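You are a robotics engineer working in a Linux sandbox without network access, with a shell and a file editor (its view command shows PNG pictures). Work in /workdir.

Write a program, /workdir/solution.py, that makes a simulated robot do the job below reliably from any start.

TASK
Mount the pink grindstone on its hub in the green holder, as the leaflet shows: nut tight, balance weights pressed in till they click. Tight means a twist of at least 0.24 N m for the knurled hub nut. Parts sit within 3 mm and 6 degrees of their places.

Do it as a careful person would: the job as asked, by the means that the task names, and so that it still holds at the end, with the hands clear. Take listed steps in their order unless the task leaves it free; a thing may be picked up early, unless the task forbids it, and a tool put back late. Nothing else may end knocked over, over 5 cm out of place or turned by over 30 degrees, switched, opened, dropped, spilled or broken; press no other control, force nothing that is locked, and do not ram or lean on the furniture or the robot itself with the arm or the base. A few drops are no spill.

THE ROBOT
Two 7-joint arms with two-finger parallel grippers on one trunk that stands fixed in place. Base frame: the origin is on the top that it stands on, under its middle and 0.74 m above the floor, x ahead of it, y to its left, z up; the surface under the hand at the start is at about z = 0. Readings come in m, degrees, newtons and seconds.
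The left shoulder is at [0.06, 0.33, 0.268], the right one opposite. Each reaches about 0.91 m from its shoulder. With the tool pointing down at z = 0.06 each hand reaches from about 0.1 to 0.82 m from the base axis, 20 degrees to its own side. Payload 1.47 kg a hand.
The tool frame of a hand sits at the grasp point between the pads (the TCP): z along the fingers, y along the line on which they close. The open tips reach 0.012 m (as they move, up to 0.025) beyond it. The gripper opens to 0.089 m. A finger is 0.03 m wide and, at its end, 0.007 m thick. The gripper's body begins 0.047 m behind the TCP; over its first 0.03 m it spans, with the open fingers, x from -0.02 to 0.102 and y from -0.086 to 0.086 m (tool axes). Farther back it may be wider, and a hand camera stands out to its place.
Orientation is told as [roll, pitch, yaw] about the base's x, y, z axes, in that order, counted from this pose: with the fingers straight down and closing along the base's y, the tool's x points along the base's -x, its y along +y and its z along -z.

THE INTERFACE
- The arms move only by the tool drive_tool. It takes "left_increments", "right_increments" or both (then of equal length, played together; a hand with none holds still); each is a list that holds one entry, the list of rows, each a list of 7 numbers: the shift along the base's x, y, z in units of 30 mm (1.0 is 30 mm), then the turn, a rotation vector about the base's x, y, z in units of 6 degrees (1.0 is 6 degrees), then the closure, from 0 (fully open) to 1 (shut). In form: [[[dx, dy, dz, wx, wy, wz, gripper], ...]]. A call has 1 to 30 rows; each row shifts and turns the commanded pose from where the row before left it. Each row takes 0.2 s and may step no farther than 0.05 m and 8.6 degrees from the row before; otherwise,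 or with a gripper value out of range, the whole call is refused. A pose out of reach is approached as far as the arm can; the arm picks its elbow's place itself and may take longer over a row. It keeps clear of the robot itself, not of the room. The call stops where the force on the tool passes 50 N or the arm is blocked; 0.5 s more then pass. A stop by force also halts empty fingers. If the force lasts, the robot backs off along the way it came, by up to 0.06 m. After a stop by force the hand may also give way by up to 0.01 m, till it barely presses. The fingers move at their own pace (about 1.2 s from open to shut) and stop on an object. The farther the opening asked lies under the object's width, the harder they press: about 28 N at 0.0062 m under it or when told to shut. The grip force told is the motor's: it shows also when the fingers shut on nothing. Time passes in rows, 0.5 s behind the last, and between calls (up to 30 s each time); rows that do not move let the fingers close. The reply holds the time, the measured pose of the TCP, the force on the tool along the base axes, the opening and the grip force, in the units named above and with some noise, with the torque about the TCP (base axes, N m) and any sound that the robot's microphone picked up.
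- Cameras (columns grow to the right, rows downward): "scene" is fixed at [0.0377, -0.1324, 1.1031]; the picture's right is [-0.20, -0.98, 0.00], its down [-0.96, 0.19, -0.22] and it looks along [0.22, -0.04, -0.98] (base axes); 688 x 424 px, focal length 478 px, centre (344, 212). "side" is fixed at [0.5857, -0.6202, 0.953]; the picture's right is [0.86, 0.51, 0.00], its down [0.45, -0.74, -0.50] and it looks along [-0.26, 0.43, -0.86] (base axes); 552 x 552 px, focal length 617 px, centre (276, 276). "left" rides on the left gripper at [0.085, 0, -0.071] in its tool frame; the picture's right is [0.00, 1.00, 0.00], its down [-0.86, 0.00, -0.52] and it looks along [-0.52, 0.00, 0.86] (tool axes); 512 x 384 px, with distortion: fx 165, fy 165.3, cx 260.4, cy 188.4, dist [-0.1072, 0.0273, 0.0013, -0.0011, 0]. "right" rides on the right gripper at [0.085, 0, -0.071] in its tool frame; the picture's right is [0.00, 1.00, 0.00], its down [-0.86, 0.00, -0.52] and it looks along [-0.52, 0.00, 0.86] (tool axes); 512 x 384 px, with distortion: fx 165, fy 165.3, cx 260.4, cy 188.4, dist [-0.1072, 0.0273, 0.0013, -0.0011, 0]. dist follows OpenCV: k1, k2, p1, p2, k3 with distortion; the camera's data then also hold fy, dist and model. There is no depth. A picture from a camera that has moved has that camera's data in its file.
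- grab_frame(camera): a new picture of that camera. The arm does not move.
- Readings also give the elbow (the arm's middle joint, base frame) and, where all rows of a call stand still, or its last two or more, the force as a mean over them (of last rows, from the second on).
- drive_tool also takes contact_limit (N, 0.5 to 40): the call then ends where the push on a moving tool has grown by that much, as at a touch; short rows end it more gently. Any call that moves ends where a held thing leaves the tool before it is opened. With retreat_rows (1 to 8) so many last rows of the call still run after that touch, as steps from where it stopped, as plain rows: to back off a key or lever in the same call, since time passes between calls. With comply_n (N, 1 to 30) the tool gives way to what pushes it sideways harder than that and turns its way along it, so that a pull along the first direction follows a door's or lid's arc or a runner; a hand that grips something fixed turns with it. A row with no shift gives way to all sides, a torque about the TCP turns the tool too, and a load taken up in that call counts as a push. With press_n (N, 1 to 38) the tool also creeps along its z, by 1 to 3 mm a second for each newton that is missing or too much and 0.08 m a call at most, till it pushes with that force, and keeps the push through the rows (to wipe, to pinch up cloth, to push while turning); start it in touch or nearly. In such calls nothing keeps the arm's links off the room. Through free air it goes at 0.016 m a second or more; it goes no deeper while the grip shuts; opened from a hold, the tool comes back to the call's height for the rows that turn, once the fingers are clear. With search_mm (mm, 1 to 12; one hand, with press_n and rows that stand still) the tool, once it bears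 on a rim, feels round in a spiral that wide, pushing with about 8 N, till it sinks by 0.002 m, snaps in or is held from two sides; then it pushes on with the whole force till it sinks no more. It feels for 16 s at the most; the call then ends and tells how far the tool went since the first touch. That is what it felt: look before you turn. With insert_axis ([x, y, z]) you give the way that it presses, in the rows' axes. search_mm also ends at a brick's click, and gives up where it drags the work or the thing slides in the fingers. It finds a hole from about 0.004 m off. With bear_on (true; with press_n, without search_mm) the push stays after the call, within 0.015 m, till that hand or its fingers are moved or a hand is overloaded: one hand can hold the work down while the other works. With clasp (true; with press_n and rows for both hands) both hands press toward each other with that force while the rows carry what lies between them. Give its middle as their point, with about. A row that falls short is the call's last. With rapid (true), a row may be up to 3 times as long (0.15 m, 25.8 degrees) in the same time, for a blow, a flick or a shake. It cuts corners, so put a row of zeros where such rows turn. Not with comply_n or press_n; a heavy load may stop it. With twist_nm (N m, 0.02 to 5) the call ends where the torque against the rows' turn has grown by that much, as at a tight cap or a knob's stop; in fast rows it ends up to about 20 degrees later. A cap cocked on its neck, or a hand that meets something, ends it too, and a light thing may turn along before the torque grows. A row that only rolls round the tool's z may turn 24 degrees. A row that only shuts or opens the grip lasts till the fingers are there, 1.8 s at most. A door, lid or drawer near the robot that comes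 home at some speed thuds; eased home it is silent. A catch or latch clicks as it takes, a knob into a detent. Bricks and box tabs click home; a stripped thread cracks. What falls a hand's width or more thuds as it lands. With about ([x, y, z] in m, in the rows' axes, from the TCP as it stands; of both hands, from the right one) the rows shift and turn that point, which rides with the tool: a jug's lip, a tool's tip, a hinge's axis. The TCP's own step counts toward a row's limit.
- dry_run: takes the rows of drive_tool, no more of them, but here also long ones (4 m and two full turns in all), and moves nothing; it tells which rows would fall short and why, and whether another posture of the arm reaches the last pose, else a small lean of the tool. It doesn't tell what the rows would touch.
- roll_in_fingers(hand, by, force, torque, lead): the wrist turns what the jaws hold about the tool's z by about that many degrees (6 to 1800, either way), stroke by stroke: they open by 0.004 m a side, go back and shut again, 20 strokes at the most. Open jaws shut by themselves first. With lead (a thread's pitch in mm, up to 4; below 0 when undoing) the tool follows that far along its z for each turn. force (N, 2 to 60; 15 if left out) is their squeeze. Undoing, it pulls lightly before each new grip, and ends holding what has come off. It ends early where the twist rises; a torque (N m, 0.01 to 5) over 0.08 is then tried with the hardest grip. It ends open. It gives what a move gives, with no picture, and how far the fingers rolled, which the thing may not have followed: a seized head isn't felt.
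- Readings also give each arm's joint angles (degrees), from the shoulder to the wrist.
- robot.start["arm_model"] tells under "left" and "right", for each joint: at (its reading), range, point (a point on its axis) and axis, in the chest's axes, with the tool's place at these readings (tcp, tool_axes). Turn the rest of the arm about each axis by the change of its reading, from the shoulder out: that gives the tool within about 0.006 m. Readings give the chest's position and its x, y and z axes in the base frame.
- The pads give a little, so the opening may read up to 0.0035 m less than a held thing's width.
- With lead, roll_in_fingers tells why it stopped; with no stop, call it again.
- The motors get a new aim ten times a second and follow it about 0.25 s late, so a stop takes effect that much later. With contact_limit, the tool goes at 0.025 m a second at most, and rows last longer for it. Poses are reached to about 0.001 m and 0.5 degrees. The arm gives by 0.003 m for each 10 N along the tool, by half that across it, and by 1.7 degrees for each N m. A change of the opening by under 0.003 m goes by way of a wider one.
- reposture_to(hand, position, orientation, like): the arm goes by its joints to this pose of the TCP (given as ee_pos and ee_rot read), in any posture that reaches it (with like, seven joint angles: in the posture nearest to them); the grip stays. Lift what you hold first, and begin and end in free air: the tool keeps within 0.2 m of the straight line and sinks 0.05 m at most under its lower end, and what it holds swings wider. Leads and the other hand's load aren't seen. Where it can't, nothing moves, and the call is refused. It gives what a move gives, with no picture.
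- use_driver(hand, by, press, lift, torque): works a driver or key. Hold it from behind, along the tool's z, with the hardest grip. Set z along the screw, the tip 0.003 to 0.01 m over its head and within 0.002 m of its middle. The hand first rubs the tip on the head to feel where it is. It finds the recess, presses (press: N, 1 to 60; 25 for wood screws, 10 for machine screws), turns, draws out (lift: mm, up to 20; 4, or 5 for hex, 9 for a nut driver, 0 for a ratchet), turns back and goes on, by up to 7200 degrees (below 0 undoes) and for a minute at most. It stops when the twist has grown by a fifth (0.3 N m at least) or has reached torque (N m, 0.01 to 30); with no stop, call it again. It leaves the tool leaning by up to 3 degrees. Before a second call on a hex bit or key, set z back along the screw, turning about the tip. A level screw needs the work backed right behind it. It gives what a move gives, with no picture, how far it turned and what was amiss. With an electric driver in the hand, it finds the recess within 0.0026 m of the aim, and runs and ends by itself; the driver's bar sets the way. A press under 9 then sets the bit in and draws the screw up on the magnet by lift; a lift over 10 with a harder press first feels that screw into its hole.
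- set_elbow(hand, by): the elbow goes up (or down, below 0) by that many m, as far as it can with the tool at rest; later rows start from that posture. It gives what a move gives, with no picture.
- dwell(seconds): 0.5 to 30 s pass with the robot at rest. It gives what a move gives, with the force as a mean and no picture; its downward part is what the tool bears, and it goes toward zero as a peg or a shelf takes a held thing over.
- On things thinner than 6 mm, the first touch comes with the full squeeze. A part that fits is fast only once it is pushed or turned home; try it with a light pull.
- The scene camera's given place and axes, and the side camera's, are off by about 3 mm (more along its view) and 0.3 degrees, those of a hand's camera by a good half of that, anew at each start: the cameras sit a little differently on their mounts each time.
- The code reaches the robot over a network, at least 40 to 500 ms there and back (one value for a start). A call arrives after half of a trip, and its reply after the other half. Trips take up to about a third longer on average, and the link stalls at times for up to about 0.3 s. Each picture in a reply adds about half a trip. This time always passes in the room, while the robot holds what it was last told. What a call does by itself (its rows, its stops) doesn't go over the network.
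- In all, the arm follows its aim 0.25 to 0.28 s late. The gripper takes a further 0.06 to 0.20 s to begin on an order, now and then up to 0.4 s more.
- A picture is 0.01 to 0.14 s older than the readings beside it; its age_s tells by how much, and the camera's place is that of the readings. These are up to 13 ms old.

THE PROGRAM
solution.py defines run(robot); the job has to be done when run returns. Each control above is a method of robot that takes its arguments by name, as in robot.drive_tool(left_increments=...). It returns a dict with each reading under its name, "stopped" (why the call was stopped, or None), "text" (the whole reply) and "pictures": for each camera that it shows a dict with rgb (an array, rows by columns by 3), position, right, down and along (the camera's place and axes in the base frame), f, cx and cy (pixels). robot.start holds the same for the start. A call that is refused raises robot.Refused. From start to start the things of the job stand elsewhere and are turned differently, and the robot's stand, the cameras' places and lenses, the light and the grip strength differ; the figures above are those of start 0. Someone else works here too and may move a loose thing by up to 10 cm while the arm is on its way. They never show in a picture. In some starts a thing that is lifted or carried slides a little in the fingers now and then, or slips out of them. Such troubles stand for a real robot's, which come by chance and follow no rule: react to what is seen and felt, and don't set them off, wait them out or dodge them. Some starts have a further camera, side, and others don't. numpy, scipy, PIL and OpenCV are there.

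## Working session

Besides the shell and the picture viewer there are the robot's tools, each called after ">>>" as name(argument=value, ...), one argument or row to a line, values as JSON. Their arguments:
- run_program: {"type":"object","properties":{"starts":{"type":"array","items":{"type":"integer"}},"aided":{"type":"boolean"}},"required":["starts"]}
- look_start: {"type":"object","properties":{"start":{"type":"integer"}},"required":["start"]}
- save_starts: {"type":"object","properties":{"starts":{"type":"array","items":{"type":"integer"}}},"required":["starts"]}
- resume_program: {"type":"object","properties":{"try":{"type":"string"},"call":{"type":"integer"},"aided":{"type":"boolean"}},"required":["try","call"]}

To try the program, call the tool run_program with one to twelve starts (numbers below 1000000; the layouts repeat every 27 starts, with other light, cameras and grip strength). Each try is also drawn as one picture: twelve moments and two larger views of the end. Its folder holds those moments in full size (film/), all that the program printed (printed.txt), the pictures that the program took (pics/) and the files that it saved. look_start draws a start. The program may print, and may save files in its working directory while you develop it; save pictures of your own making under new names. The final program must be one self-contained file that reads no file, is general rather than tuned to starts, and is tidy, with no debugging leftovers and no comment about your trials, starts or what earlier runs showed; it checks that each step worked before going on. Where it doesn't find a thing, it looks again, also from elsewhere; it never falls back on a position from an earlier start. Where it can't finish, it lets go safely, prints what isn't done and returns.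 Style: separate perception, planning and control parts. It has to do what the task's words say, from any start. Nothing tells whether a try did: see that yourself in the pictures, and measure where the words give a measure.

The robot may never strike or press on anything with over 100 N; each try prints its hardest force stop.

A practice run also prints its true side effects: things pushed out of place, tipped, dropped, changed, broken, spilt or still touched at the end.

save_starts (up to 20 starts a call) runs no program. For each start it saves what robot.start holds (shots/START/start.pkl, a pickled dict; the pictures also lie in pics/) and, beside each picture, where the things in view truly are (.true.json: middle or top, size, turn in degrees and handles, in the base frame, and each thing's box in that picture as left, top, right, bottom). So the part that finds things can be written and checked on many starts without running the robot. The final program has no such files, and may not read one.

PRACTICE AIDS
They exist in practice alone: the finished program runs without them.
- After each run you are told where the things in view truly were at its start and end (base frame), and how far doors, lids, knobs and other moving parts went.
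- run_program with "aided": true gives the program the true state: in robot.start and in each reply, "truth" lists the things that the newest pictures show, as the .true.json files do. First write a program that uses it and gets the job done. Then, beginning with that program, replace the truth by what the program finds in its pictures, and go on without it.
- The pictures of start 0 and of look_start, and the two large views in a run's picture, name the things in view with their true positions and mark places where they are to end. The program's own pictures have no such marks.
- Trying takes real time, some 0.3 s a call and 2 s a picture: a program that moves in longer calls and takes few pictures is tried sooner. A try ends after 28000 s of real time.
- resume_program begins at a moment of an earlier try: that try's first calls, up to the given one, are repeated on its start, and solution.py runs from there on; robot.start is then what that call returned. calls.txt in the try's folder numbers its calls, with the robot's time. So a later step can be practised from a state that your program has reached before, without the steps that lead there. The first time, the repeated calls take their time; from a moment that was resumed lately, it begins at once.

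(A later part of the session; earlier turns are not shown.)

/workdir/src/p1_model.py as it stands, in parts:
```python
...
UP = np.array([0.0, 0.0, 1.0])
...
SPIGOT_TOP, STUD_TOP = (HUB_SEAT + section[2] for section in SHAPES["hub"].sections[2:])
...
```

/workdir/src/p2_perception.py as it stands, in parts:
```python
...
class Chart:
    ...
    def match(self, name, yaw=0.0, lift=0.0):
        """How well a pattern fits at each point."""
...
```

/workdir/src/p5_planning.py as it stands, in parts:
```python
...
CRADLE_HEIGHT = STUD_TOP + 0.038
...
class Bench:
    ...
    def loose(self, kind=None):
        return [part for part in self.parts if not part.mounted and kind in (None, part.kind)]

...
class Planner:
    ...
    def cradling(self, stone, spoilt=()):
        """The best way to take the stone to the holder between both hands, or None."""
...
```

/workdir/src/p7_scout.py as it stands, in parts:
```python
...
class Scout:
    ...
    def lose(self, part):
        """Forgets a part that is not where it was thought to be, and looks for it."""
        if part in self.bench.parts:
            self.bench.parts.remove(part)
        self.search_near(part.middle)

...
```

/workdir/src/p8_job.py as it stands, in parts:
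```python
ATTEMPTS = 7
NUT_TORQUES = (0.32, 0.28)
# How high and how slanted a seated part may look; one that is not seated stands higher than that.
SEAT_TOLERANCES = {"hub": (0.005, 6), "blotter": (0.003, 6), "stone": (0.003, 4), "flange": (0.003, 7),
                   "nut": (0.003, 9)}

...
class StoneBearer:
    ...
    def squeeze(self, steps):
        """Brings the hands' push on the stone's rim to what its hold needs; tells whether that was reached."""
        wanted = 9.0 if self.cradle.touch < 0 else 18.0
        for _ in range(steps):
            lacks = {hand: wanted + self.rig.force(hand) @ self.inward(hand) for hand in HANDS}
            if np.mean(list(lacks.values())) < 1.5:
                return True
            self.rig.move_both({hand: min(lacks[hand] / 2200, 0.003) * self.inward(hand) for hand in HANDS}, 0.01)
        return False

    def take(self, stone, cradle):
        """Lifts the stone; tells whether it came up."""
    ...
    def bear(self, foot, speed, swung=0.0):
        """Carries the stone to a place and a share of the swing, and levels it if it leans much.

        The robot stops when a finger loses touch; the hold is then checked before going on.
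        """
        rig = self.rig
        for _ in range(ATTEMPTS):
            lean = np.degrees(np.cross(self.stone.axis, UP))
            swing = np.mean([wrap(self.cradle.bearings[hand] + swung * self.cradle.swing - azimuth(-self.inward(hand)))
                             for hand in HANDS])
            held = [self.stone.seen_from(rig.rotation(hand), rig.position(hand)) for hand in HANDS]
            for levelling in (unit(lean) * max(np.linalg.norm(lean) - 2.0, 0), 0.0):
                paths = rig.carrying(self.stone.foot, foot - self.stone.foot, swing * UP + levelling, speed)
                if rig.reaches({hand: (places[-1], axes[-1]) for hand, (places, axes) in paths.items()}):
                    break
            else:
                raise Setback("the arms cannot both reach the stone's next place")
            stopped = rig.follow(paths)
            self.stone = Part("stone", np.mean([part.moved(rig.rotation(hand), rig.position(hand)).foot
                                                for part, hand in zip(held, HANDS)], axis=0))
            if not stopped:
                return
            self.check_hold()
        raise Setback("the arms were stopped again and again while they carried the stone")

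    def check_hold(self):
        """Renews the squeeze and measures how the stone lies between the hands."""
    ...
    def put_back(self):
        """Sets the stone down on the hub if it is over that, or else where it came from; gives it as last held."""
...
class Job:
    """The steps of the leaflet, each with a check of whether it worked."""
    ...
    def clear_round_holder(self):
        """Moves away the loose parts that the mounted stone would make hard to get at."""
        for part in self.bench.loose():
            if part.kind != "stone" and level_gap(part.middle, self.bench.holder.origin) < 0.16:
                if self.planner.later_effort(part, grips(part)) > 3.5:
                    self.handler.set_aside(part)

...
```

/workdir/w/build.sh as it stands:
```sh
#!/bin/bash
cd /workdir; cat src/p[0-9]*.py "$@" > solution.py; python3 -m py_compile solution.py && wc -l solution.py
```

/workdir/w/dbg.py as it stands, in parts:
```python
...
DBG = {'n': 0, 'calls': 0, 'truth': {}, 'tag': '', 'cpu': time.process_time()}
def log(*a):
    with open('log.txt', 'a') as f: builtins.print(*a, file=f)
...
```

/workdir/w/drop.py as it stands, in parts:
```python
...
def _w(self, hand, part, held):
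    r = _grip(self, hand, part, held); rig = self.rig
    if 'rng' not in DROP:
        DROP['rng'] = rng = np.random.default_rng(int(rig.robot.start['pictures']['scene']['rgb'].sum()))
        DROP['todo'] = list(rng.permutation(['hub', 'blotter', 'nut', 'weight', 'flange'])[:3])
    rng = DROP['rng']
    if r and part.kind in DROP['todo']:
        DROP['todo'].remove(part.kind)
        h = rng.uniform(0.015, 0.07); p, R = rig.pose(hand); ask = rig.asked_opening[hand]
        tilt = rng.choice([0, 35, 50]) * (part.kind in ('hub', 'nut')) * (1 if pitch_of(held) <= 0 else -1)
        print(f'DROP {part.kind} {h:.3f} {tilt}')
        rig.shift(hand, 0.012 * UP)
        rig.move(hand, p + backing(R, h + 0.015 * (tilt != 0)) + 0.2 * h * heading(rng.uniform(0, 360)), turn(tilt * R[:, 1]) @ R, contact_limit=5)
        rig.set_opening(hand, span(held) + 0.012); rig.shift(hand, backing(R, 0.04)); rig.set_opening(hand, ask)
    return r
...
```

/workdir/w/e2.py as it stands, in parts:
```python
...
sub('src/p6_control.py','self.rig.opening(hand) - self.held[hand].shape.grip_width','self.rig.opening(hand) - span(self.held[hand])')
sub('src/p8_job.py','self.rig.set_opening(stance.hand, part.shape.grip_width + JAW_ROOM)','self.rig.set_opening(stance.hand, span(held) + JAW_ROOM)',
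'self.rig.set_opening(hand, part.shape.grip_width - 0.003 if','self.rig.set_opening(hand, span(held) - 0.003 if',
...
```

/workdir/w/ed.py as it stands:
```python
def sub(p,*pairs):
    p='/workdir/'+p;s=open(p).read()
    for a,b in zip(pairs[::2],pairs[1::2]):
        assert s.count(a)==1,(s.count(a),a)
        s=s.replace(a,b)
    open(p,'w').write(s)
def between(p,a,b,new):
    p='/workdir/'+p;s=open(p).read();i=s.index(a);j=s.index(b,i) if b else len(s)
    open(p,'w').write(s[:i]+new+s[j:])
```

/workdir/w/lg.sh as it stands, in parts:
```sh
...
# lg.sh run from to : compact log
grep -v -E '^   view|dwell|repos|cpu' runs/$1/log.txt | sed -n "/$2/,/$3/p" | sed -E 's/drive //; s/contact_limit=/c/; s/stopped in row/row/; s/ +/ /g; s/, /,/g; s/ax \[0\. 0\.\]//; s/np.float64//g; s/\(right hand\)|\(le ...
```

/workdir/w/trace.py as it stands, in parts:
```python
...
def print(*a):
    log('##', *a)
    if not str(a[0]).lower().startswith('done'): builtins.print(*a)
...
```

View /workdir/w/o.png

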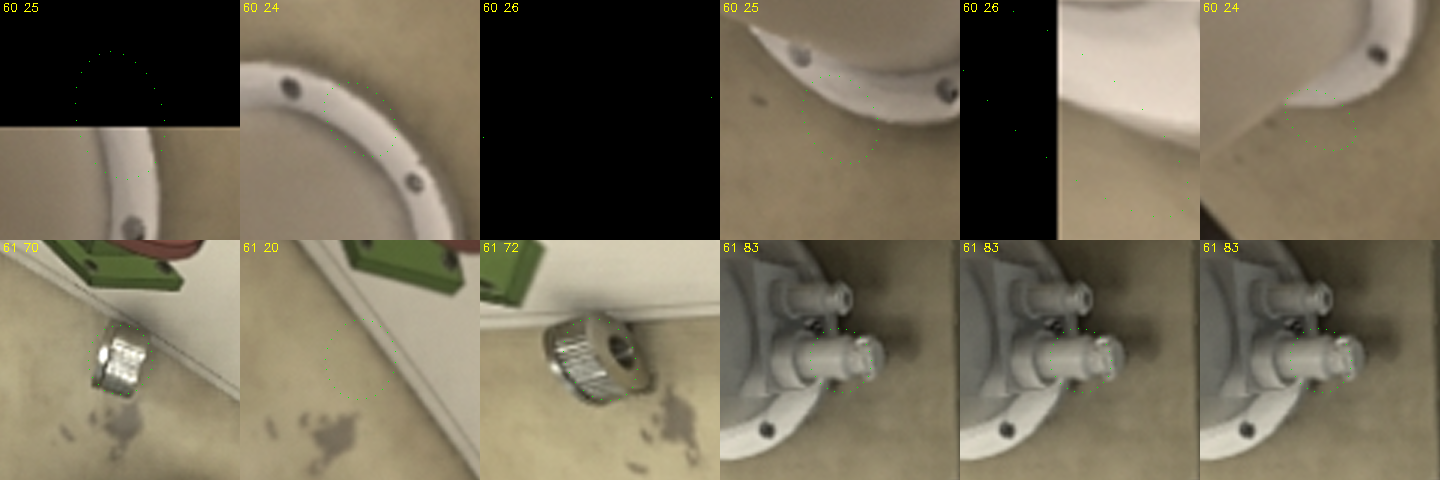

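```bash
cd /workdir; python3 - <<'EOF'
import glob,re
out=[]
for f in sorted(glob.glob('runs/0[12][1789]_*/log.txt')):
    L=open(f).read().split('\n')
    for i,l in enumerate(L):
        if l.startswith('>> inspect [nut'):
            r=[x for x in L[max(i-14,0):i] if x.startswith('<< rise')]
            if r: out.append('%.1f'%(1000*float(r[-1].split()[-1])))
            break
    n=sum(' roll_ ' in l for l in L)
    if n: out[-1]+='/%d'%n
print(*out)
EOF
sed -n '/>> take/,/Done: stone/p' runs/021_start55/log.txt | grep -v "view \|repos\|fit_fallen\|dwell" | sed 's/  */ /g; s/, /,/g; s/drive //; s/contact_limit=/c/; s/STOP stopped in row//; s/; the commanded.*//; s/ Mz.* w / /; s/np.float64//g' | grep -B12 "not firmly" | cut -c1-150
```

```text
0.5/3 0.7/3 0.5/3 0.5/3 0.3/3 0.4/3 0.5/3 0.7/3 0.5/3 0.4/3 0.4/3 0.5/3 0.5/3 2.3/3 0.4/3 3.0/3 1.5/3 0.6/3 0.9/3 0.1/3 0.4/3 0.5/3 0.5/3 0.3/3 0.4/3 2.8/3 -4.5/66 -4.8 1.9/3 1.1/3 0.7/3 0.5/3 -4.6
 FIT check_hold stone [227. -76.1 105.4] ax [-2.2 1.9] s0.71 ERR [-0.3 0.1 -0.6] tilt 3 yaw -96.0
 290.6 l [240.2 -1.7 83.9] [7.9,26.0,81.2] F [0.2,2.6,-4.1] 0.0857 0.7  7 (right hand): the held thing left the tool
 290.6 r [ 254.1 -141.1 81.1] [-2.1,39.5,-68.4] F [-0.3,-3.3,-3.4] 0.0854 0.7  7 (right hand): the held thing left the tool
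 292.3 l [242. -3.9 86. ] [7.7,26.2,81.8] F [5.1,4.6,-0.7] 0.0861 2.7 
 292.3 r [ 252.3 -138.4 81.4] [-2.2,39.6,-68.3] F [-1.2,-3.9,-0.8] 0.086 2.0 
 293.9 l [241.5 -4.6 86.3] [7.5,26.3,81.8] F [6.1,5.0,-0.2] 0.0864 3.2 
 293.9 r [ 251. -136.3 80.9] [-2.2,39.6,-68.3] F [-1.0,-4.3,-1.6] 0.086 1.4 
 295.6 l [241.5 -5.4 85.5] [7.6,26.3,81.9] F [5.6,5.2,-0.1] 0.0864 3.6 
 295.6 r [ 250.3 -133.7 80.5] [-2.1,39.6,-68.3] F [-2.0,-4.3,-1.0] 0.0864 1.5 
 297.2 l [240.9 -7.1 87.1] [7.5,26.3,81.6] F [4.9,3.9,0.3] 0.0859 2.4 
 297.2 r [ 250.3 -131. 81.2] [-2.1,39.6,-68.3] F [0.6,-3.2,-1.4] 0.0855 0.9 
 FIT check_hold stone [226.1 -75.2 89.2] ax [-1.9 9.8] s0.19 ERR [ 4.8 -2.8 7. ] tilt 29 yaw -106.0
## Setback: the stone is not firmly between the hands.
--
 374.8 r [ 246.3 -139.1 69. ] [0.1,33.0,-74.5] F [0.8,-7.1,-0.9] 0.0863 1.7 
 377.2 l [234.5 -1.9 83.9] [15.2,28.9,93.3] F [-0.2,7.8,-3.6] 0.087 3.9 
 377.2 r [ 244.4 -138.1 74. ] [-14.6,39.7,-82.5] F [-1.1,-7.6,-3.0] 0.0863 2.1 
 378.6 l [234.1 -1.9 82.9] [15.3,28.9,93.3] F [1.0,7.8,-4.5] 0.087 3.5 
 378.6 r [ 243.6 -137.8 73. ] [-14.6,39.8,-82.5] F [-1.9,-7.9,-1.1] 0.0866 2.7 
 380.1 l [234. -3.2 82.6] [15.3,28.9,93.3] F [-0.2,7.4,-3.9] 0.0863 3.0 
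 380.1 r [ 242.2 -136.1 72.8] [-14.7,39.8,-82.6] F [0.7,-8.5,-1.3] 0.0866 2.3 
 381.5 l [233. -2.2 81.6] [15.4,28.5,93.6] F [1.1,2.5,-3.3] 0.0851 1.1  4 (right hand): the held thing left the tool
 381.5 r [ 241.3 -136.4 71.3] [-14.5,40.0,-82.2] F [-0.6,-2.2,-2.6] 0.0855 0.0  4 (right hand): the held thing left the tool
 383.1 l [232.1 -1.9 81. ] [15.4,28.4,93.6] F [0.1,5.3,-4.2] 0.0851 0.5 
 383.1 r [ 240.9 -135.7 71.6] [-14.6,40.0,-82.3] F [-0.2,-6.0,-1.1] 0.0864 2.5 
 FIT check_hold stone [229.4 -80.6 86.1] ax [ 5.3 10.5] s0.64 ERR [-0.8 -1.1 -1. ] tilt 13 yaw -92.0
## Setback: the stone is not firmly between the hands.
```

```bash
cd /workdir; sed -n '/>> take/,/Done: stone/p' runs/021_start55/log.txt | grep -v "view \|repos\|fit_fallen\|dwell" | sed 's/  */ /g; s/, /,/g; s/drive //; s/contact_limit=/c/; s/STOP stopped in row//; s/; the commanded.*//; s/ Mz.* w / /; s/np.float64//g; s/the held thing left the tool/LEFT/' > /tmp/s.txt; head -1 /tmp/s.txt; sed -n '/ 25[5-9]\.[0-9] l/,/ 290.6 l/p' /tmp/s.txt | cut -c1-110; echo; sed -n '/not firmly/,$p' /tmp/s.txt | grep "FIT\|>>\|##\|<<" | cut -c1-150
```

```text
>> take [stone [ 232.5 -277.8 30. ] ax [0. 0.]; Cradle(opening=0.085,touch=-0.009,bearings={'left': (65.0),'right': (275.0)},swing=10.0)]
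 255.5 l [ 257.7 -187.3 130.2] [3.3,30.2,67.9] F [0.6,2.8,-3.8] 0.0858 0.3  6 (right hand): LEFT
 255.5 r [ 240.5 -329.9 136.1] [-0.6,35.2,-82.3] F [0.0,-2.8,-1.5] 0.086 1.0  6 (right hand): LEFT
 257.2 l [ 256.7 -187.1 128.9] [3.3,30.1,68.0] F [1.1,7.9,-2.8] 0.086 2.2 
 257.2 r [ 240.5 -329.1 136.4] [-0.6,35.1,-82.1] F [-1.1,-6.2,0.3] 0.0864 1.9 
 258.6 l [ 256.4 -186.7 128.7] [3.4,30.1,68.0] F [0.7,9.2,-3.2] 0.0863 1.4 
 258.6 r [ 240.2 -328.1 136.4] [-0.5,35.1,-82.0] F [-1.1,-8.7,-0.1] 0.0868 2.7 
 FIT check_hold stone [ 230.2 -254.8 137.4] ax [-1.5 4.2] s0.64 ERR [ 0. 0.7 -0.7] tilt 5 yaw -110.0
 264.0 l [246.7 -73.2 130.2] [4.5,28.8,74.4] F [1.3,4.0,-4.0] 0.0861 1.3  13 (right hand): LEFT
 264.0 r [ 245.1 -214.9 132.4] [-1.0,36.5,-75.7] F [-0.5,-3.6,-3.0] 0.086 0.6  13 (right hand): LEFT
 265.6 l [246. -72.6 128.8] [4.5,28.7,74.2] F [0.3,7.6,-3.3] 0.0861 1.5 
 265.6 r [ 244.7 -213.8 132.4] [-1.1,36.5,-75.6] F [-0.3,-7.2,0.4] 0.0865 2.3 
 267.1 l [245.9 -72.4 128.8] [4.5,28.7,74.2] F [0.5,8.4,-2.5] 0.0864 2.2 
 267.1 r [ 244.5 -213.6 132.9] [-1.1,36.5,-75.7] F [0.3,-7.9,-1.2] 0.0865 2.5 
 FIT check_hold stone [ 226.9 -143.6 136.8] ax [-2.4 3.7] s0.64 ERR [-0.4 -0.1 -0.2] tilt 4 yaw -103.0
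 271.7 l [242.6 -3.5 134. ] [6.4,27.0,79.4] F [0.4,10.8,-2.4] 0.0867 2.4 
 271.7 r [ 251.8 -142.7 131.3] [-2.0,38.8,-71.4] F [-2.0,-11.9,-0.2] 0.0876 4.2 
 FIT check_hold stone [229.3 -75.1 139.2] ax [-1.2 1.4] s0.64 ERR [0.1 1.1 0.2] tilt 2 yaw -99.0
 275.1 l [242.6 -2.8 132.4] [6.4,26.9,79.3] F [0.8,3.1,-3.2] 0.0861 1.6  3 (right hand): LEFT
 275.1 r [ 251.9 -143.5 128.7] [-1.7,38.8,-70.9] F [0.0,-3.7,-3.0] 0.0861 0.5  3 (right hand): LEFT
 276.8 l [241.4 -3.2 131.5] [6.5,26.7,79.2] F [-0.1,8.0,-2.9] 0.0862 1.9 
 276.8 r [ 251.2 -142.7 128.8] [-1.8,38.9,-70.8] F [0.1,-9.1,0.0] 0.0867 2.9 
 FIT check_hold stone [228.5 -75.2 136.3] ax [-1.6 1.7] s0.64 ERR [ 0.2 1.1 -0.7] tilt 2 yaw -98.0
 281.6 l [241.2 -3. 102.8] [6.6,26.7,80.6] F [0.5,7.4,-3.6] 0.0862 1.5 
 281.6 r [ 254. -142.1 99.9] [-1.7,38.9,-69.3] F [-0.3,-7.0,-0.2] 0.0867 2.3 
 282.9 l [240.2 -2. 101.5] [6.8,26.6,80.7] F [-0.4,2.6,-3.3] 0.0861 0.7  4 (right hand): LEFT
 282.9 r [ 253.5 -142.4 98. ] [-1.5,38.9,-68.8] F [-0.2,-3.5,-2.2] 0.0859 0.8  4 (right hand): LEFT
 285.1 l [238.6 -2.7 100.6] [6.8,26.4,80.6] F [0.3,8.1,-2.2] 0.0861 1.3 
 285.1 r [ 252. -142.2 98.3] [-1.6,38.8,-68.7] F [0.1,-7.2,0.4] 0.0868 2.8 
 286.5 l [238.5 -2.9 100.4] [6.9,26.3,80.6] F [-0.3,10.8,-3.4] 0.0863 1.6 
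 286.5 r [ 252.1 -141.9 98.3] [-1.6,38.8,-68.5] F [-0.9,-11.1,0.3] 0.0872 4.7 
 FIT check_hold stone [227. -76.1 105.4] ax [-2.2 1.9] s0.71 ERR [-0.3 0.1 -0.6] tilt 3 yaw -96.0
 290.6 l [240.2 -1.7 83.9] [7.9,26.0,81.2] F [0.2,2.6,-4.1] 0.0857 0.7  7 (right hand): LEFT

## Setback: the stone is not firmly between the hands.
>> inspect [stone; 0.0570]
 FIT inspect stone [229.5 -74.3 76.2] ax [-17.7 13.6] s0.69 ERR [ 0. 0.6 -1.5] tilt 23 yaw -101.0
<< inspect False
>> press [[ 0.23 -0.075 0.073]; [ 0. 15. 30. 45. 60. 75. 90. 105. 120. 135. 150. 165. 180. 195. 210. 225. 240. 255. 270. 285. 300. 315. 330. 345.]; 0.
<< press 0.0308
>> inspect [stone; 0.0570]
 FIT inspect stone [229.8 -74.8 76.3] ax [-14.7 4.7] s0.68 ERR [-0.3 -0.2 -1. ] tilt 16 yaw -98.0
<< inspect False
>> take [stone [229.8 -74.8 76.3] ax [-14.7 4.7]; Cradle(opening=0.085,touch=-0.009,bearings={'left': (85.0),'right': (285.0)},swing=0.0)]
 FIT confirm stone [230.2 -74.8 76.3] ax [-14.7 4.8] s0.70 ERR [ 0.1 -0.2 -1. ] tilt 16 yaw -98.0
 FIT confirm stone [230.1 -75. 76.3] ax [-14.7 4.5] s0.68 ERR [ 0. -0.4 -1. ] tilt 16 yaw -98.0
 FIT check_hold stone [229.4 -80.6 86.1] ax [ 5.3 10.5] s0.64 ERR [-0.8 -1.1 -1. ] tilt 13 yaw -92.0
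## Setback: the stone is not firmly between the hands.
>> inspect [stone; 0.0570]
 FIT inspect stone [229.7 -74.9 75.9] ax [-18.9 11.9] s0.70 ERR [ 0. -0.2 -0.7] tilt 23 yaw -91.0
<< inspect False
>> press [[ 0.23 -0.075 0.073]; [ 0. 15. 30. 45. 60. 75. 90. 105. 120. 135. 150. 165. 180. 195. 210. 225. 240. 255. 270. 285. 300. 315. 330. 345.]; 0.
<< press -0.0004
>> inspect [stone; 0.0570]
 FIT inspect stone [230. -75.3 56.4] ax [-0.2 -0.7] s0.68 ERR [-0. -0.4 -0.6] tilt 0 yaw -91.0
<< inspect True
## Done: stone on.
```

```bash
cd /workdir; cat > w/st3.py <<'EOF'
import sys, glob, re, numpy as np
for d in sorted(glob.glob(f'runs/{sys.argv[1]}_start*')):
    try: L = open(d + '/log.txt').read().split('\n'); t = next(i for i, l in enumerate(L) if l.startswith('>> take'))
    except (StopIteration, FileNotFoundError): continue
    e = next((i for i, l in enumerate(L) if i > t and (l.startswith('>> inspect [stone') or l.startswith('## Setback'))), len(L))
    n = [float(x) for x in re.findall(r'-?[\d.]+\d', L[t].split('Cradle')[1].replace('float64', ''))]
    out = [d[5:].replace('start', ''), 'o%.0f t%.0f b%.0f a%.0f s%.0f:' % (n[0] * 1000, n[1] * 1000, n[2], n[3] - n[2] - 180, n[4])]
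    P = {}
    for l in L[t:e]:
        m = re.match(r' +[\d.]+ (?:drive|dwell) (\w).*?\[(.*?)\]', l)
        if m: P[m[1]] = np.array(m[2].split(), float)
        if 'left the tool' in l and m[1] == 'l': out.append('L' if '(left' in l else 'R')
        if 'FIT check_hold' in l:
            f, a = [np.array(x.split(), float) for x in re.findall(r'\[(.*?)\]', l)[:2]]
            out.append('%.0f°%.0f' % (np.linalg.norm(a), f[2] - (P['l'][2] + P['r'][2]) / 2))
    i = next((l for l in L[e:] if 'FIT inspect stone' in l), '')
    print(' '.join(out), re.sub(r'.*stone \[.*? +([\d.]+) *\] ax.*', r'-> \1', i))
EOF
python3 w/st3.py '0[12][1789]'
```

```text
017_0 o68 t-5 b60 a0 s20: 0°-2 0°-2 1°-1 1°-1 -> 56.
017_13 o68 t-5 b140 a-5 s-15: 0°-2 1°-2 1°-1 1°-1 -> 55.5
017_16 o85 t-5 b100 a0 s15: 1°4 1°4 1°5 1°4 R -> 54.5
017_19 o68 t-5 b100 a15 s15: 2°-2 1°-2 1°-2 1°-2 -> 56.2
017_20 o52 t-5 b110 a0 s5: 1°-4 1°-4 1°-4 1°-3 -> 55.8
017_3 o85 t-5 b170 a-30 s10: 2°2 2°3 L 
017_8 o52 t-5 b115 a0 s10: 1°-5 1°-5 1°-5 1°-5 -> 55.9
018_1 o85 t-5 b110 a0 s0: 1°3 1°4 1°5 1°5 R -> 55.9
018_10 o68 t-5 b110 a0 s15: 1°-1 1°-0 R 3°-3 3°-2 2°-2 -> 55.9
018_12 o85 t-5 b180 a-25 s-5: 2°4 2°4 1°6 0°6 L 3°5 -> 56.1
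018_13 o68 t-5 b140 a-5 s-15: 1°-1 1°-1 2°-0 1°0 -> 56.5
018_17 o85 t-5 b120 a15 s0: 1°5 1°5 1°5 0°5 L -> 56.1
018_21 o52 t-5 b65 a0 s15: 1°-5 1°-5 1°-5 1°-4 -> 55.5
018_22 o85 t-5 b65 a5 s10: 0°3 2°3 0°4 1°4 L -> 56.8
018_24 o68 t-5 b130 a0 s-10: 1°-1 1°-1 0°-0 1°-0 -> 85.6
018_26 o85 t-5 b75 a0 s0: 1°3 0°4 1°4 1°4 L -> 55.6
018_3 o85 t-5 b165 a-25 s15: 1°2 1°3 L 3°1 2°1 2°1 R -> 55.5
018_4 o85 t-5 b155 a-5 s0: L 1°5 0°5 1°5 0°5 R -> 56.3
018_9 o85 t-5 b120 a10 s0: 2°4 1°4 L 2°2 2°2 1°2 L -> 55.7
019_11 o85 t-9 b95 a0 s-5: 1°8 1°8 1°9 1°9 R -> 56.5
019_12 o85 t-5 b180 a-25 s-5: 2°3 1°3 
019_15 o68 t-9 b100 a0 s-10: 1°3 1°3 1°4 1°4 R -> 56.4
019_17 o52 t-9 b155 a0 s0: 1°0 1°0 0°1 1°1 -> 56.4
019_2 o85 t-9 b80 a0 s0: 2°9 3°9 R 5°6 1°7 1°7 L L -> 73.
019_22 o68 t-9 b65 a0 s15: 1°3 2°4 2°4 2°4 R -> 55.8
019_24 o52 t-9 b130 a0 s-40: R 2°-3 3°-3 2°-2 2°-1 3°-1 -> 55.1
019_3 o85 t-9 b165 a-25 s15: 2°6 L 3°5 2°6 2°6 2°6 R -> 55.5
019_4 o85 t-9 b155 a-5 s0: 1°8 1°8 2°9 2°9 L -> 55.9
019_5 o68 t-9 b105 a0 s-10: 2°3 0°3 0°3 0°4 -> 71.2
019_6 o85 t-9 b60 a10 s5: 0°8 0°8 1°9 4°11 R -> 55.4
019_7 o68 t-9 b75 a0 s5: 1°2 1°2 1°3 R 1°3 1°3 -> 56.5
021_54 o68 t-9 b55 a0 s25: 1°3 1°3 1°3 1°3 -> 55.5
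021_55 o85 t-9 b65 a30 s10: 2°8 L R 5°3 3°5 R 4°5 R 4°6 2°7 R 2°6 R 3°6 R 10°5 -> 76.2
021_56 o68 t-9 b75 a0 s5: 1°3 2°3 1°4 1°4 -> 55.5
021_57 o85 t7 b150 a-20 s15: 3°-10 4°-12 1°-12 1°-12 L -> 56.5
021_58 o68 t-9 b155 a-5 s0: 2°2 1°3 2°3 R 2°4 2°4 -> 55.9
021_59 o68 t-9 b105 a0 s-10: 1°4 1°5 R 2°2 1°3 2°3 -> 55.4
021_60 o68 t-9 b65 a0 s10: 0°3 2°3 1°4 1°4 L -> 56.1
021_61 o68 t-9 b75 a0 s5: 2°2 1°2 1°4 1°4 L -> 55.7
021_62 o85 t-9 b70 a30 s0: 1°6 2°7 1°7 1°7 L -> 55.7
021_63 o85 t-9 b110 a20 s-25: 1°7 2°7 L 3°7 3°8 L 3°9 2°9 L -> 55.6
021_64 o68 t-9 b75 a0 s5: 1°2 2°3 R 1°2 1°3 1°3 -> 55.2
021_66 o68 t-9 b175 a-10 s-5: 1°3 1°4 0°4 1°4 -> 56.
```

```bash
cd /workdir/w; cat > e4.py <<'EOF'
from ed import *
sub('src/p8_job.py','wanted = 9.0 if self.cradle.touch < 0 else 18.0','wanted = CRADLE_FORCE if self.cradle.touch < 0 else CLASP_FORCE',
'np.linalg.norm(lean) - 2.0, 0)','np.linalg.norm(lean) - HARMLESS_LEAN, 0)',
'NUT_TORQUES = (0.32, 0.28)\n','NUT_TORQUES = (0.32, 0.28)\nCRADLE_FORCE, CLASP_FORCE = 9.0, 18.0\nHARMLESS_LEAN = 4.0\n')
EOF
python3 e4.py; cat > t_stone.py <<'EOF'

def _steps(self):
    def act():
        for force in (5.5, 13, 4, 9, 5.5, 13, 4, 9):
            globals()['CRADLE_FORCE'] = force; b = self.bearer
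            try:
                stone = self.scout.loose('stone')[0]
                if 'cr' not in DBG: self.clear_round_holder(); DBG['cr'] = self.planner.cradling(stone)
                log('FORCE', force)
                if b.take(stone, DBG['cr']):
                    for h, sp in ((CRADLE_HEIGHT, 0.05), (STUD_TOP + 0.006, 0.02), (SPIGOT_TOP + 0.004, 0.02)):
                        b.check_hold(); b.bear(self.bench.holder.origin + h * UP, sp, swung=1.0)
                    b.check_hold(); log('BACK')
                    b.bear(self.bench.holder.origin + CRADLE_HEIGHT * UP + 0.2 * (b.source - b.stone.foot) * [1, 1, 0], 0.05, swung=0.8)
            except Setback as e: log('SETB', e)
            if b.stone:
                p = b.put_back(); self.scout.lose(p)
    return [(act, lambda: True)]
Job.steps = _steps
EOF
cat > st4.py <<'EOF'
import sys, glob, re, numpy as np
for d in sorted(glob.glob(f'runs/{sys.argv[1]}_start*')):
    P = {}; out = [d]
    for l in open(d + '/log.txt'):
        if l.startswith('FORCE'): print(*out); out = [l.split()[1] + 'N']
        if l.startswith('>> take'):
            n = [float(x) for x in re.findall(r'-?[\d.]+\d', l.split('Cradle')[1].replace('float64', ''))]; out.append('o%.0f t%.0f a%.0f:' % (n[0] * 1000, n[1] * 1000, n[3] - n[2] - 180))
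        if l.startswith(('BACK', 'SETB', '## Stop')): out.append(l.strip()[:50])
        m = re.match(r' +[\d.]+ (?:drive|dwell) (\w).*?\[(.*?)\]', l)
        if m: P[m[1]] = np.array(m[2].split(), float)
        if 'left the tool' in l and m and m[1] == 'l': out.append('L' if '(left' in l else 'R')
        if 'thud' in l: out.append('THUD')
        if 'FIT check_hold' in l:
            f, a = [np.array(x.split(), float) for x in re.findall(r'\[(.*?)\]', l)[:2]]
            out.append('%.0f°%.0f' % (np.linalg.norm(a), f[2] - (P['l'][2] + P['r'][2]) / 2))
        if l.startswith('>> note'): out.append(' '.join(re.sub(r'.*(stone.*?\].*?\]).*', r'\1', l)[:60].split()))
    print(*out)
EOF
cd ..; w/build.sh w/dbg.py w/trace.py w/t_stone.py
```

```text
2417 solution.py
```

>>> run_program(
  starts=[55,63,2],
  aided=true,
)

```text
start 55: the program ran to its end; ended at 426 s after 243 calls; force stops 0; side effects: none; picture: runs/022_start55/film.png
truly, at the start (base frame, m): wheel hub middle [0.203, 0.4, 0.035], turned -172.0 degrees; blue card blotter middle [0.176, 0.211, 0.021], turned -112.0 degrees; pink grindstone middle [0.233, -0.278, 0.038], turned -113.0 degrees; blue card blotter middle [0.14, 0.122, 0.021], turned -112.0 degrees; outer flange middle [0.304, 0.023, 0.006], turned 25.0 degrees; knurled hub nut middle [0.337, -0.124, 0.01], turned 72.0 degrees; brass balance weight middle [0.139, -0.068, 0.012], turned -166.0 degrees; brass balance weight middle [0.217, 0.049, 0.012], turned 154.0 degrees; brass balance weight middle [0.405, -0.086, 0.012], turned 151.0 degrees; leaflet middle [0.539, -0.077, 0.133], turned -86.0 degrees; wheel rest middle [0.233, -0.278, 0.019], turned -113.0 degrees; blotter board middle [0.158, 0.167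, 0.013], turned -112.0 degrees; weight block middle [0.155, -0.31, 0.007], turned -90.0 degrees; black crate middle [0.57, -0.485, 0.052], turned -87.0 degrees
truly, at the end (base frame, m): wheel hub middle [0.203, 0.4, 0.035], turned -172.0 degrees; blue card blotter middle [0.176, 0.211, 0.021], turned -112.0 degrees; pink grindstone middle [0.171, -0.135, 0.035], turned 159.0 degrees; blue card blotter middle [0.14, 0.122, 0.021], turned -112.0 degrees; outer flange middle [0.304, 0.023, 0.006], turned 25.0 degrees; knurled hub nut middle [0.337, -0.124, 0.01], turned 72.0 degrees; brass balance weight middle [0.108, -0.049, 0.006], turned 23.0 degrees; brass balance weight middle [0.217, 0.049, 0.012], turned 154.0 degrees; brass balance weight middle [0.405, -0.086, 0.012], turned 151.0 degrees; wheel rest middle [0.234, -0.28, 0.019], turned -111.0 degrees; weight block middle [0.155, -0.31, 0.007], turned -90.0 degrees; blotter board middle [0.158, 0.167, 0.013], turned -112.0 degrees; leaflet middle [0.539, -0.077, 0.133], turned -86.0 degrees

start 63: the program ran to its end; ended at 741 s after 437 calls; force stops 0; side effects: none; picture: runs/022_start63/film.png
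truly, at the start (base frame, m): wheel hub middle [0.294, -0.062, 0.035], turned -104.0 degrees; blue card blotter middle [0.144, 0.092, 0.021], turned -31.0 degrees; pink grindstone middle [0.525, -0.268, 0.038], turned -62.0 degrees; blue card blotter middle [0.226, 0.042, 0.021], turned -31.0 degrees; outer flange middle [0.207, -0.186, 0.006], turned -121.0 degrees; knurled hub nut middle [0.594, -0.334, 0.01], turned -158.0 degrees; brass balance weight middle [0.285, -0.323, 0.012], turned -103.0 degrees; brass balance weight middle [0.274, -0.23, 0.012], turned -8.0 degrees; brass balance weight middle [0.437, -0.128, 0.012], turned 101.0 degrees; leaflet middle [0.534, 0.056, 0.133], turned -49.0 degrees; wheel rest middle [0.525, -0.268, 0.019], turned -62.0 degrees; weight block middle [0.47, -0.393, 0.007], turned -45.0 degrees; blotter board middle [0.185, 0.067, 0.013], turned -31.0 degrees
truly, at the end (base frame, m): wheel hub middle [0.294, -0.062, 0.035], turned -104.0 degrees; blue card blotter middle [0.144, 0.092, 0.021], turned -31.0 degrees; pink grindstone middle [0.471, -0.26, 0.03], turned -68.0 degrees; blue card blotter middle [0.226, 0.042, 0.021], turned -31.0 degrees; outer flange middle [0.207, -0.186, 0.006], turned -121.0 degrees; knurled hub nut middle [0.594, -0.334, 0.01], turned -158.0 degrees; brass balance weight middle [0.285, -0.323, 0.012], turned -103.0 degrees; brass balance weight middle [0.274, -0.23, 0.012], turned -8.0 degrees; brass balance weight middle [0.437, -0.128, 0.012], turned 101.0 degrees; wheel rest middle [0.527, -0.273, 0.019], turned -65.0 degrees; weight block middle [0.47, -0.393, 0.007], turned -45.0 degrees; blotter board middle [0.185, 0.067, 0.013], turned -31.0 degrees; black crate middle [0.887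, -0.223, 0.052], turned -42.0 degrees; leaflet middle [0.534, 0.056, 0.133], turned -49.0 degrees

start 2: the program ran to its end; ended at 911 s after 542 calls; force stops 0; side effects: none; picture: runs/022_start2/film.png
truly, at the start (base frame, m): wheel hub middle [0.421, -0.044, 0.035], turned -145.0 degrees; blue card blotter middle [0.293, 0.267, 0.021], turned -61.0 degrees; pink grindstone middle [0.362, -0.323, 0.038], turned -106.0 degrees; blue card blotter middle [0.339, 0.183, 0.021], turned -61.0 degrees; outer flange middle [0.188, 0.202, 0.006], turned 58.0 degrees; knurled hub nut middle [0.304, 0.074, 0.01], turned 124.0 degrees; brass balance weight middle [0.219, -0.182, 0.012], turned 92.0 degrees; brass balance weight middle [0.31, -0.182, 0.012], turned -170.0 degrees; brass balance weight middle [0.239, -0.095, 0.012], turned 129.0 degrees; wheel rest middle [0.362, -0.323, 0.019], turned -106.0 degrees; leaflet middle [0.634, -0.065, 0.133], turned -84.0 degrees; weight block middle [0.255, -0.31, 0.007], turned -90.0 degrees; blotter board middle [0.316, 0.225, 0.013], turned -61.0 degrees; black crate middle [0.67, -0.485, 0.052], turned -87.0 degrees
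truly, at the end (base frame, m): wheel hub middle [0.421, -0.044, 0.035], turned -145.0 degrees; blue card blotter middle [0.293, 0.267, 0.021], turned -61.0 degrees; pink grindstone middle [0.365, -0.33, 0.038], turned -105.0 degrees; blue card blotter middle [0.339, 0.183, 0.021], turned -61.0 degrees; outer flange middle [0.188, 0.202, 0.006], turned 58.0 degrees; knurled hub nut middle [0.304, 0.074, 0.01], turned 124.0 degrees; brass balance weight middle [0.219, -0.182, 0.012], turned 92.0 degrees; brass balance weight middle [0.31, -0.182, 0.012], turned -170.0 degrees; brass balance weight middle [0.239, -0.095, 0.012], turned 129.0 degrees; wheel rest middle [0.366, -0.329, 0.019], turned -106.0 degrees; weight block middle [0.255, -0.31, 0.007], turned -90.0 degrees; black crate middle [0.67, -0.485, 0.052], turned -87.0 degrees; leaflet middle [0.634, -0.065, 0.133], turned -84.0 degrees
```

```bash
cd /workdir; python3 w/st4.py 022
```

```text
runs/022_start2 stone [ 361.4 -323.2 30. ] ax [0. 0.]
5.5N o68 t-9 a0: 1°2 2°2 2°3 1°3 1°3 BACK stone [ 362.1 -324. 30. ] ax [0. 0.]
13N o68 t-9 a0: 2°4 2°4 1°6 1°6 1°6 BACK stone [ 363.5 -325.5 30. ] ax [0. 0.]
4N o68 t-9 a0: 1°1 1°1 1°2 1°1 1°1 BACK stone [ 364.6 -326.9 30. ] ax [0. 0.]
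9N o68 t-9 a0: 1°2 1°3 2°4 1°4 1°4 BACK L 2°2 stone [ 364.8 -327.6 30. ] ax [0. 0.]
5.5N o68 t-9 a0: 1°2 1°2 1°3 1°3 0°3 BACK stone [ 365.2 -327.8 30. ] ax [0. 0.]
13N o68 t-9 a0: 2°3 2°3 1°5 1°5 2°5 BACK L stone [ 365.3 -328.8 30. ] ax [0. 0.]
4N o68 t-9 a0: 0°2 1°2 1°2 1°2 1°2 BACK stone [ 366. -328.9 30. ] ax [0. 0.]
9N o68 t-9 a0: 0°3 0°3 2°4 2°4 1°4 BACK stone [ 364.7 -329.5 30. ] ax [0. 0.]
runs/022_start55 stone [ 232.3 -277.9 30. ] ax [0. 0.]
5.5N o85 t-9 a25: 1°6 1°6 0°6 1°6 1°6 BACK stone [ 232.2 -278.5 30. ] ax [0. 0.]
13N o85 t-9 a25: 2°9 4°10 3°13 5°14 5°16 BACK R stone [ 228.8 -268.5 34.1] ax [-4.2 10.6]
4N o85 t-9 a25: 6°5 7°4 11°4 SETB the stone is not firmly between the hands stone [ 173.4 -133.3 27.9] ax [-17.2 -13.3]
9N o85 t-9 a25:
5.5N o85 t-9 a25:
13N o85 t-9 a25:
4N o85 t-9 a25:
9N o85 t-9 a25:
runs/022_start63 stone [ 525.3 -268.7 30. ] ax [0. 0.]
5.5N o85 t-9 a-15: 0°7 0°7 0°7 0°7 0°7 BACK stone [ 524.9 -268.5 30. ] ax [0. 0.]
13N o85 t-9 a-15: 2°7 3°8 3°9 3°10 3°10 BACK R stone [ 526.1 -268.9 30. ] ax [0. 0.]
4N o85 t-9 a-15: 0°6 0°6 0°5 0°5 0°5 BACK stone [ 526.6 -269.8 30. ] ax [0. 0.]
9N o85 t-9 a-15: L 4°7 4°8 4°8 3°9 4°9 4°9 BACK R stone [ 527.4 -271. 30. ] ax [0. 0.]
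5.5N o85 t-9 a-15: 1°7 1°7 1°6 1°6 0°6 BACK stone [ 526.3 -271.3 30. ] ax [0. 0.]
13N o85 t-9 a-15: 2°8 3°9 L 7°8 SETB the stone is not firmly between the hands R stone [ 474.9 -261.2 22.8] ax [-17.5 3.3]
4N o85 t-9 a-15:
9N o85 t-9 a-15:
```

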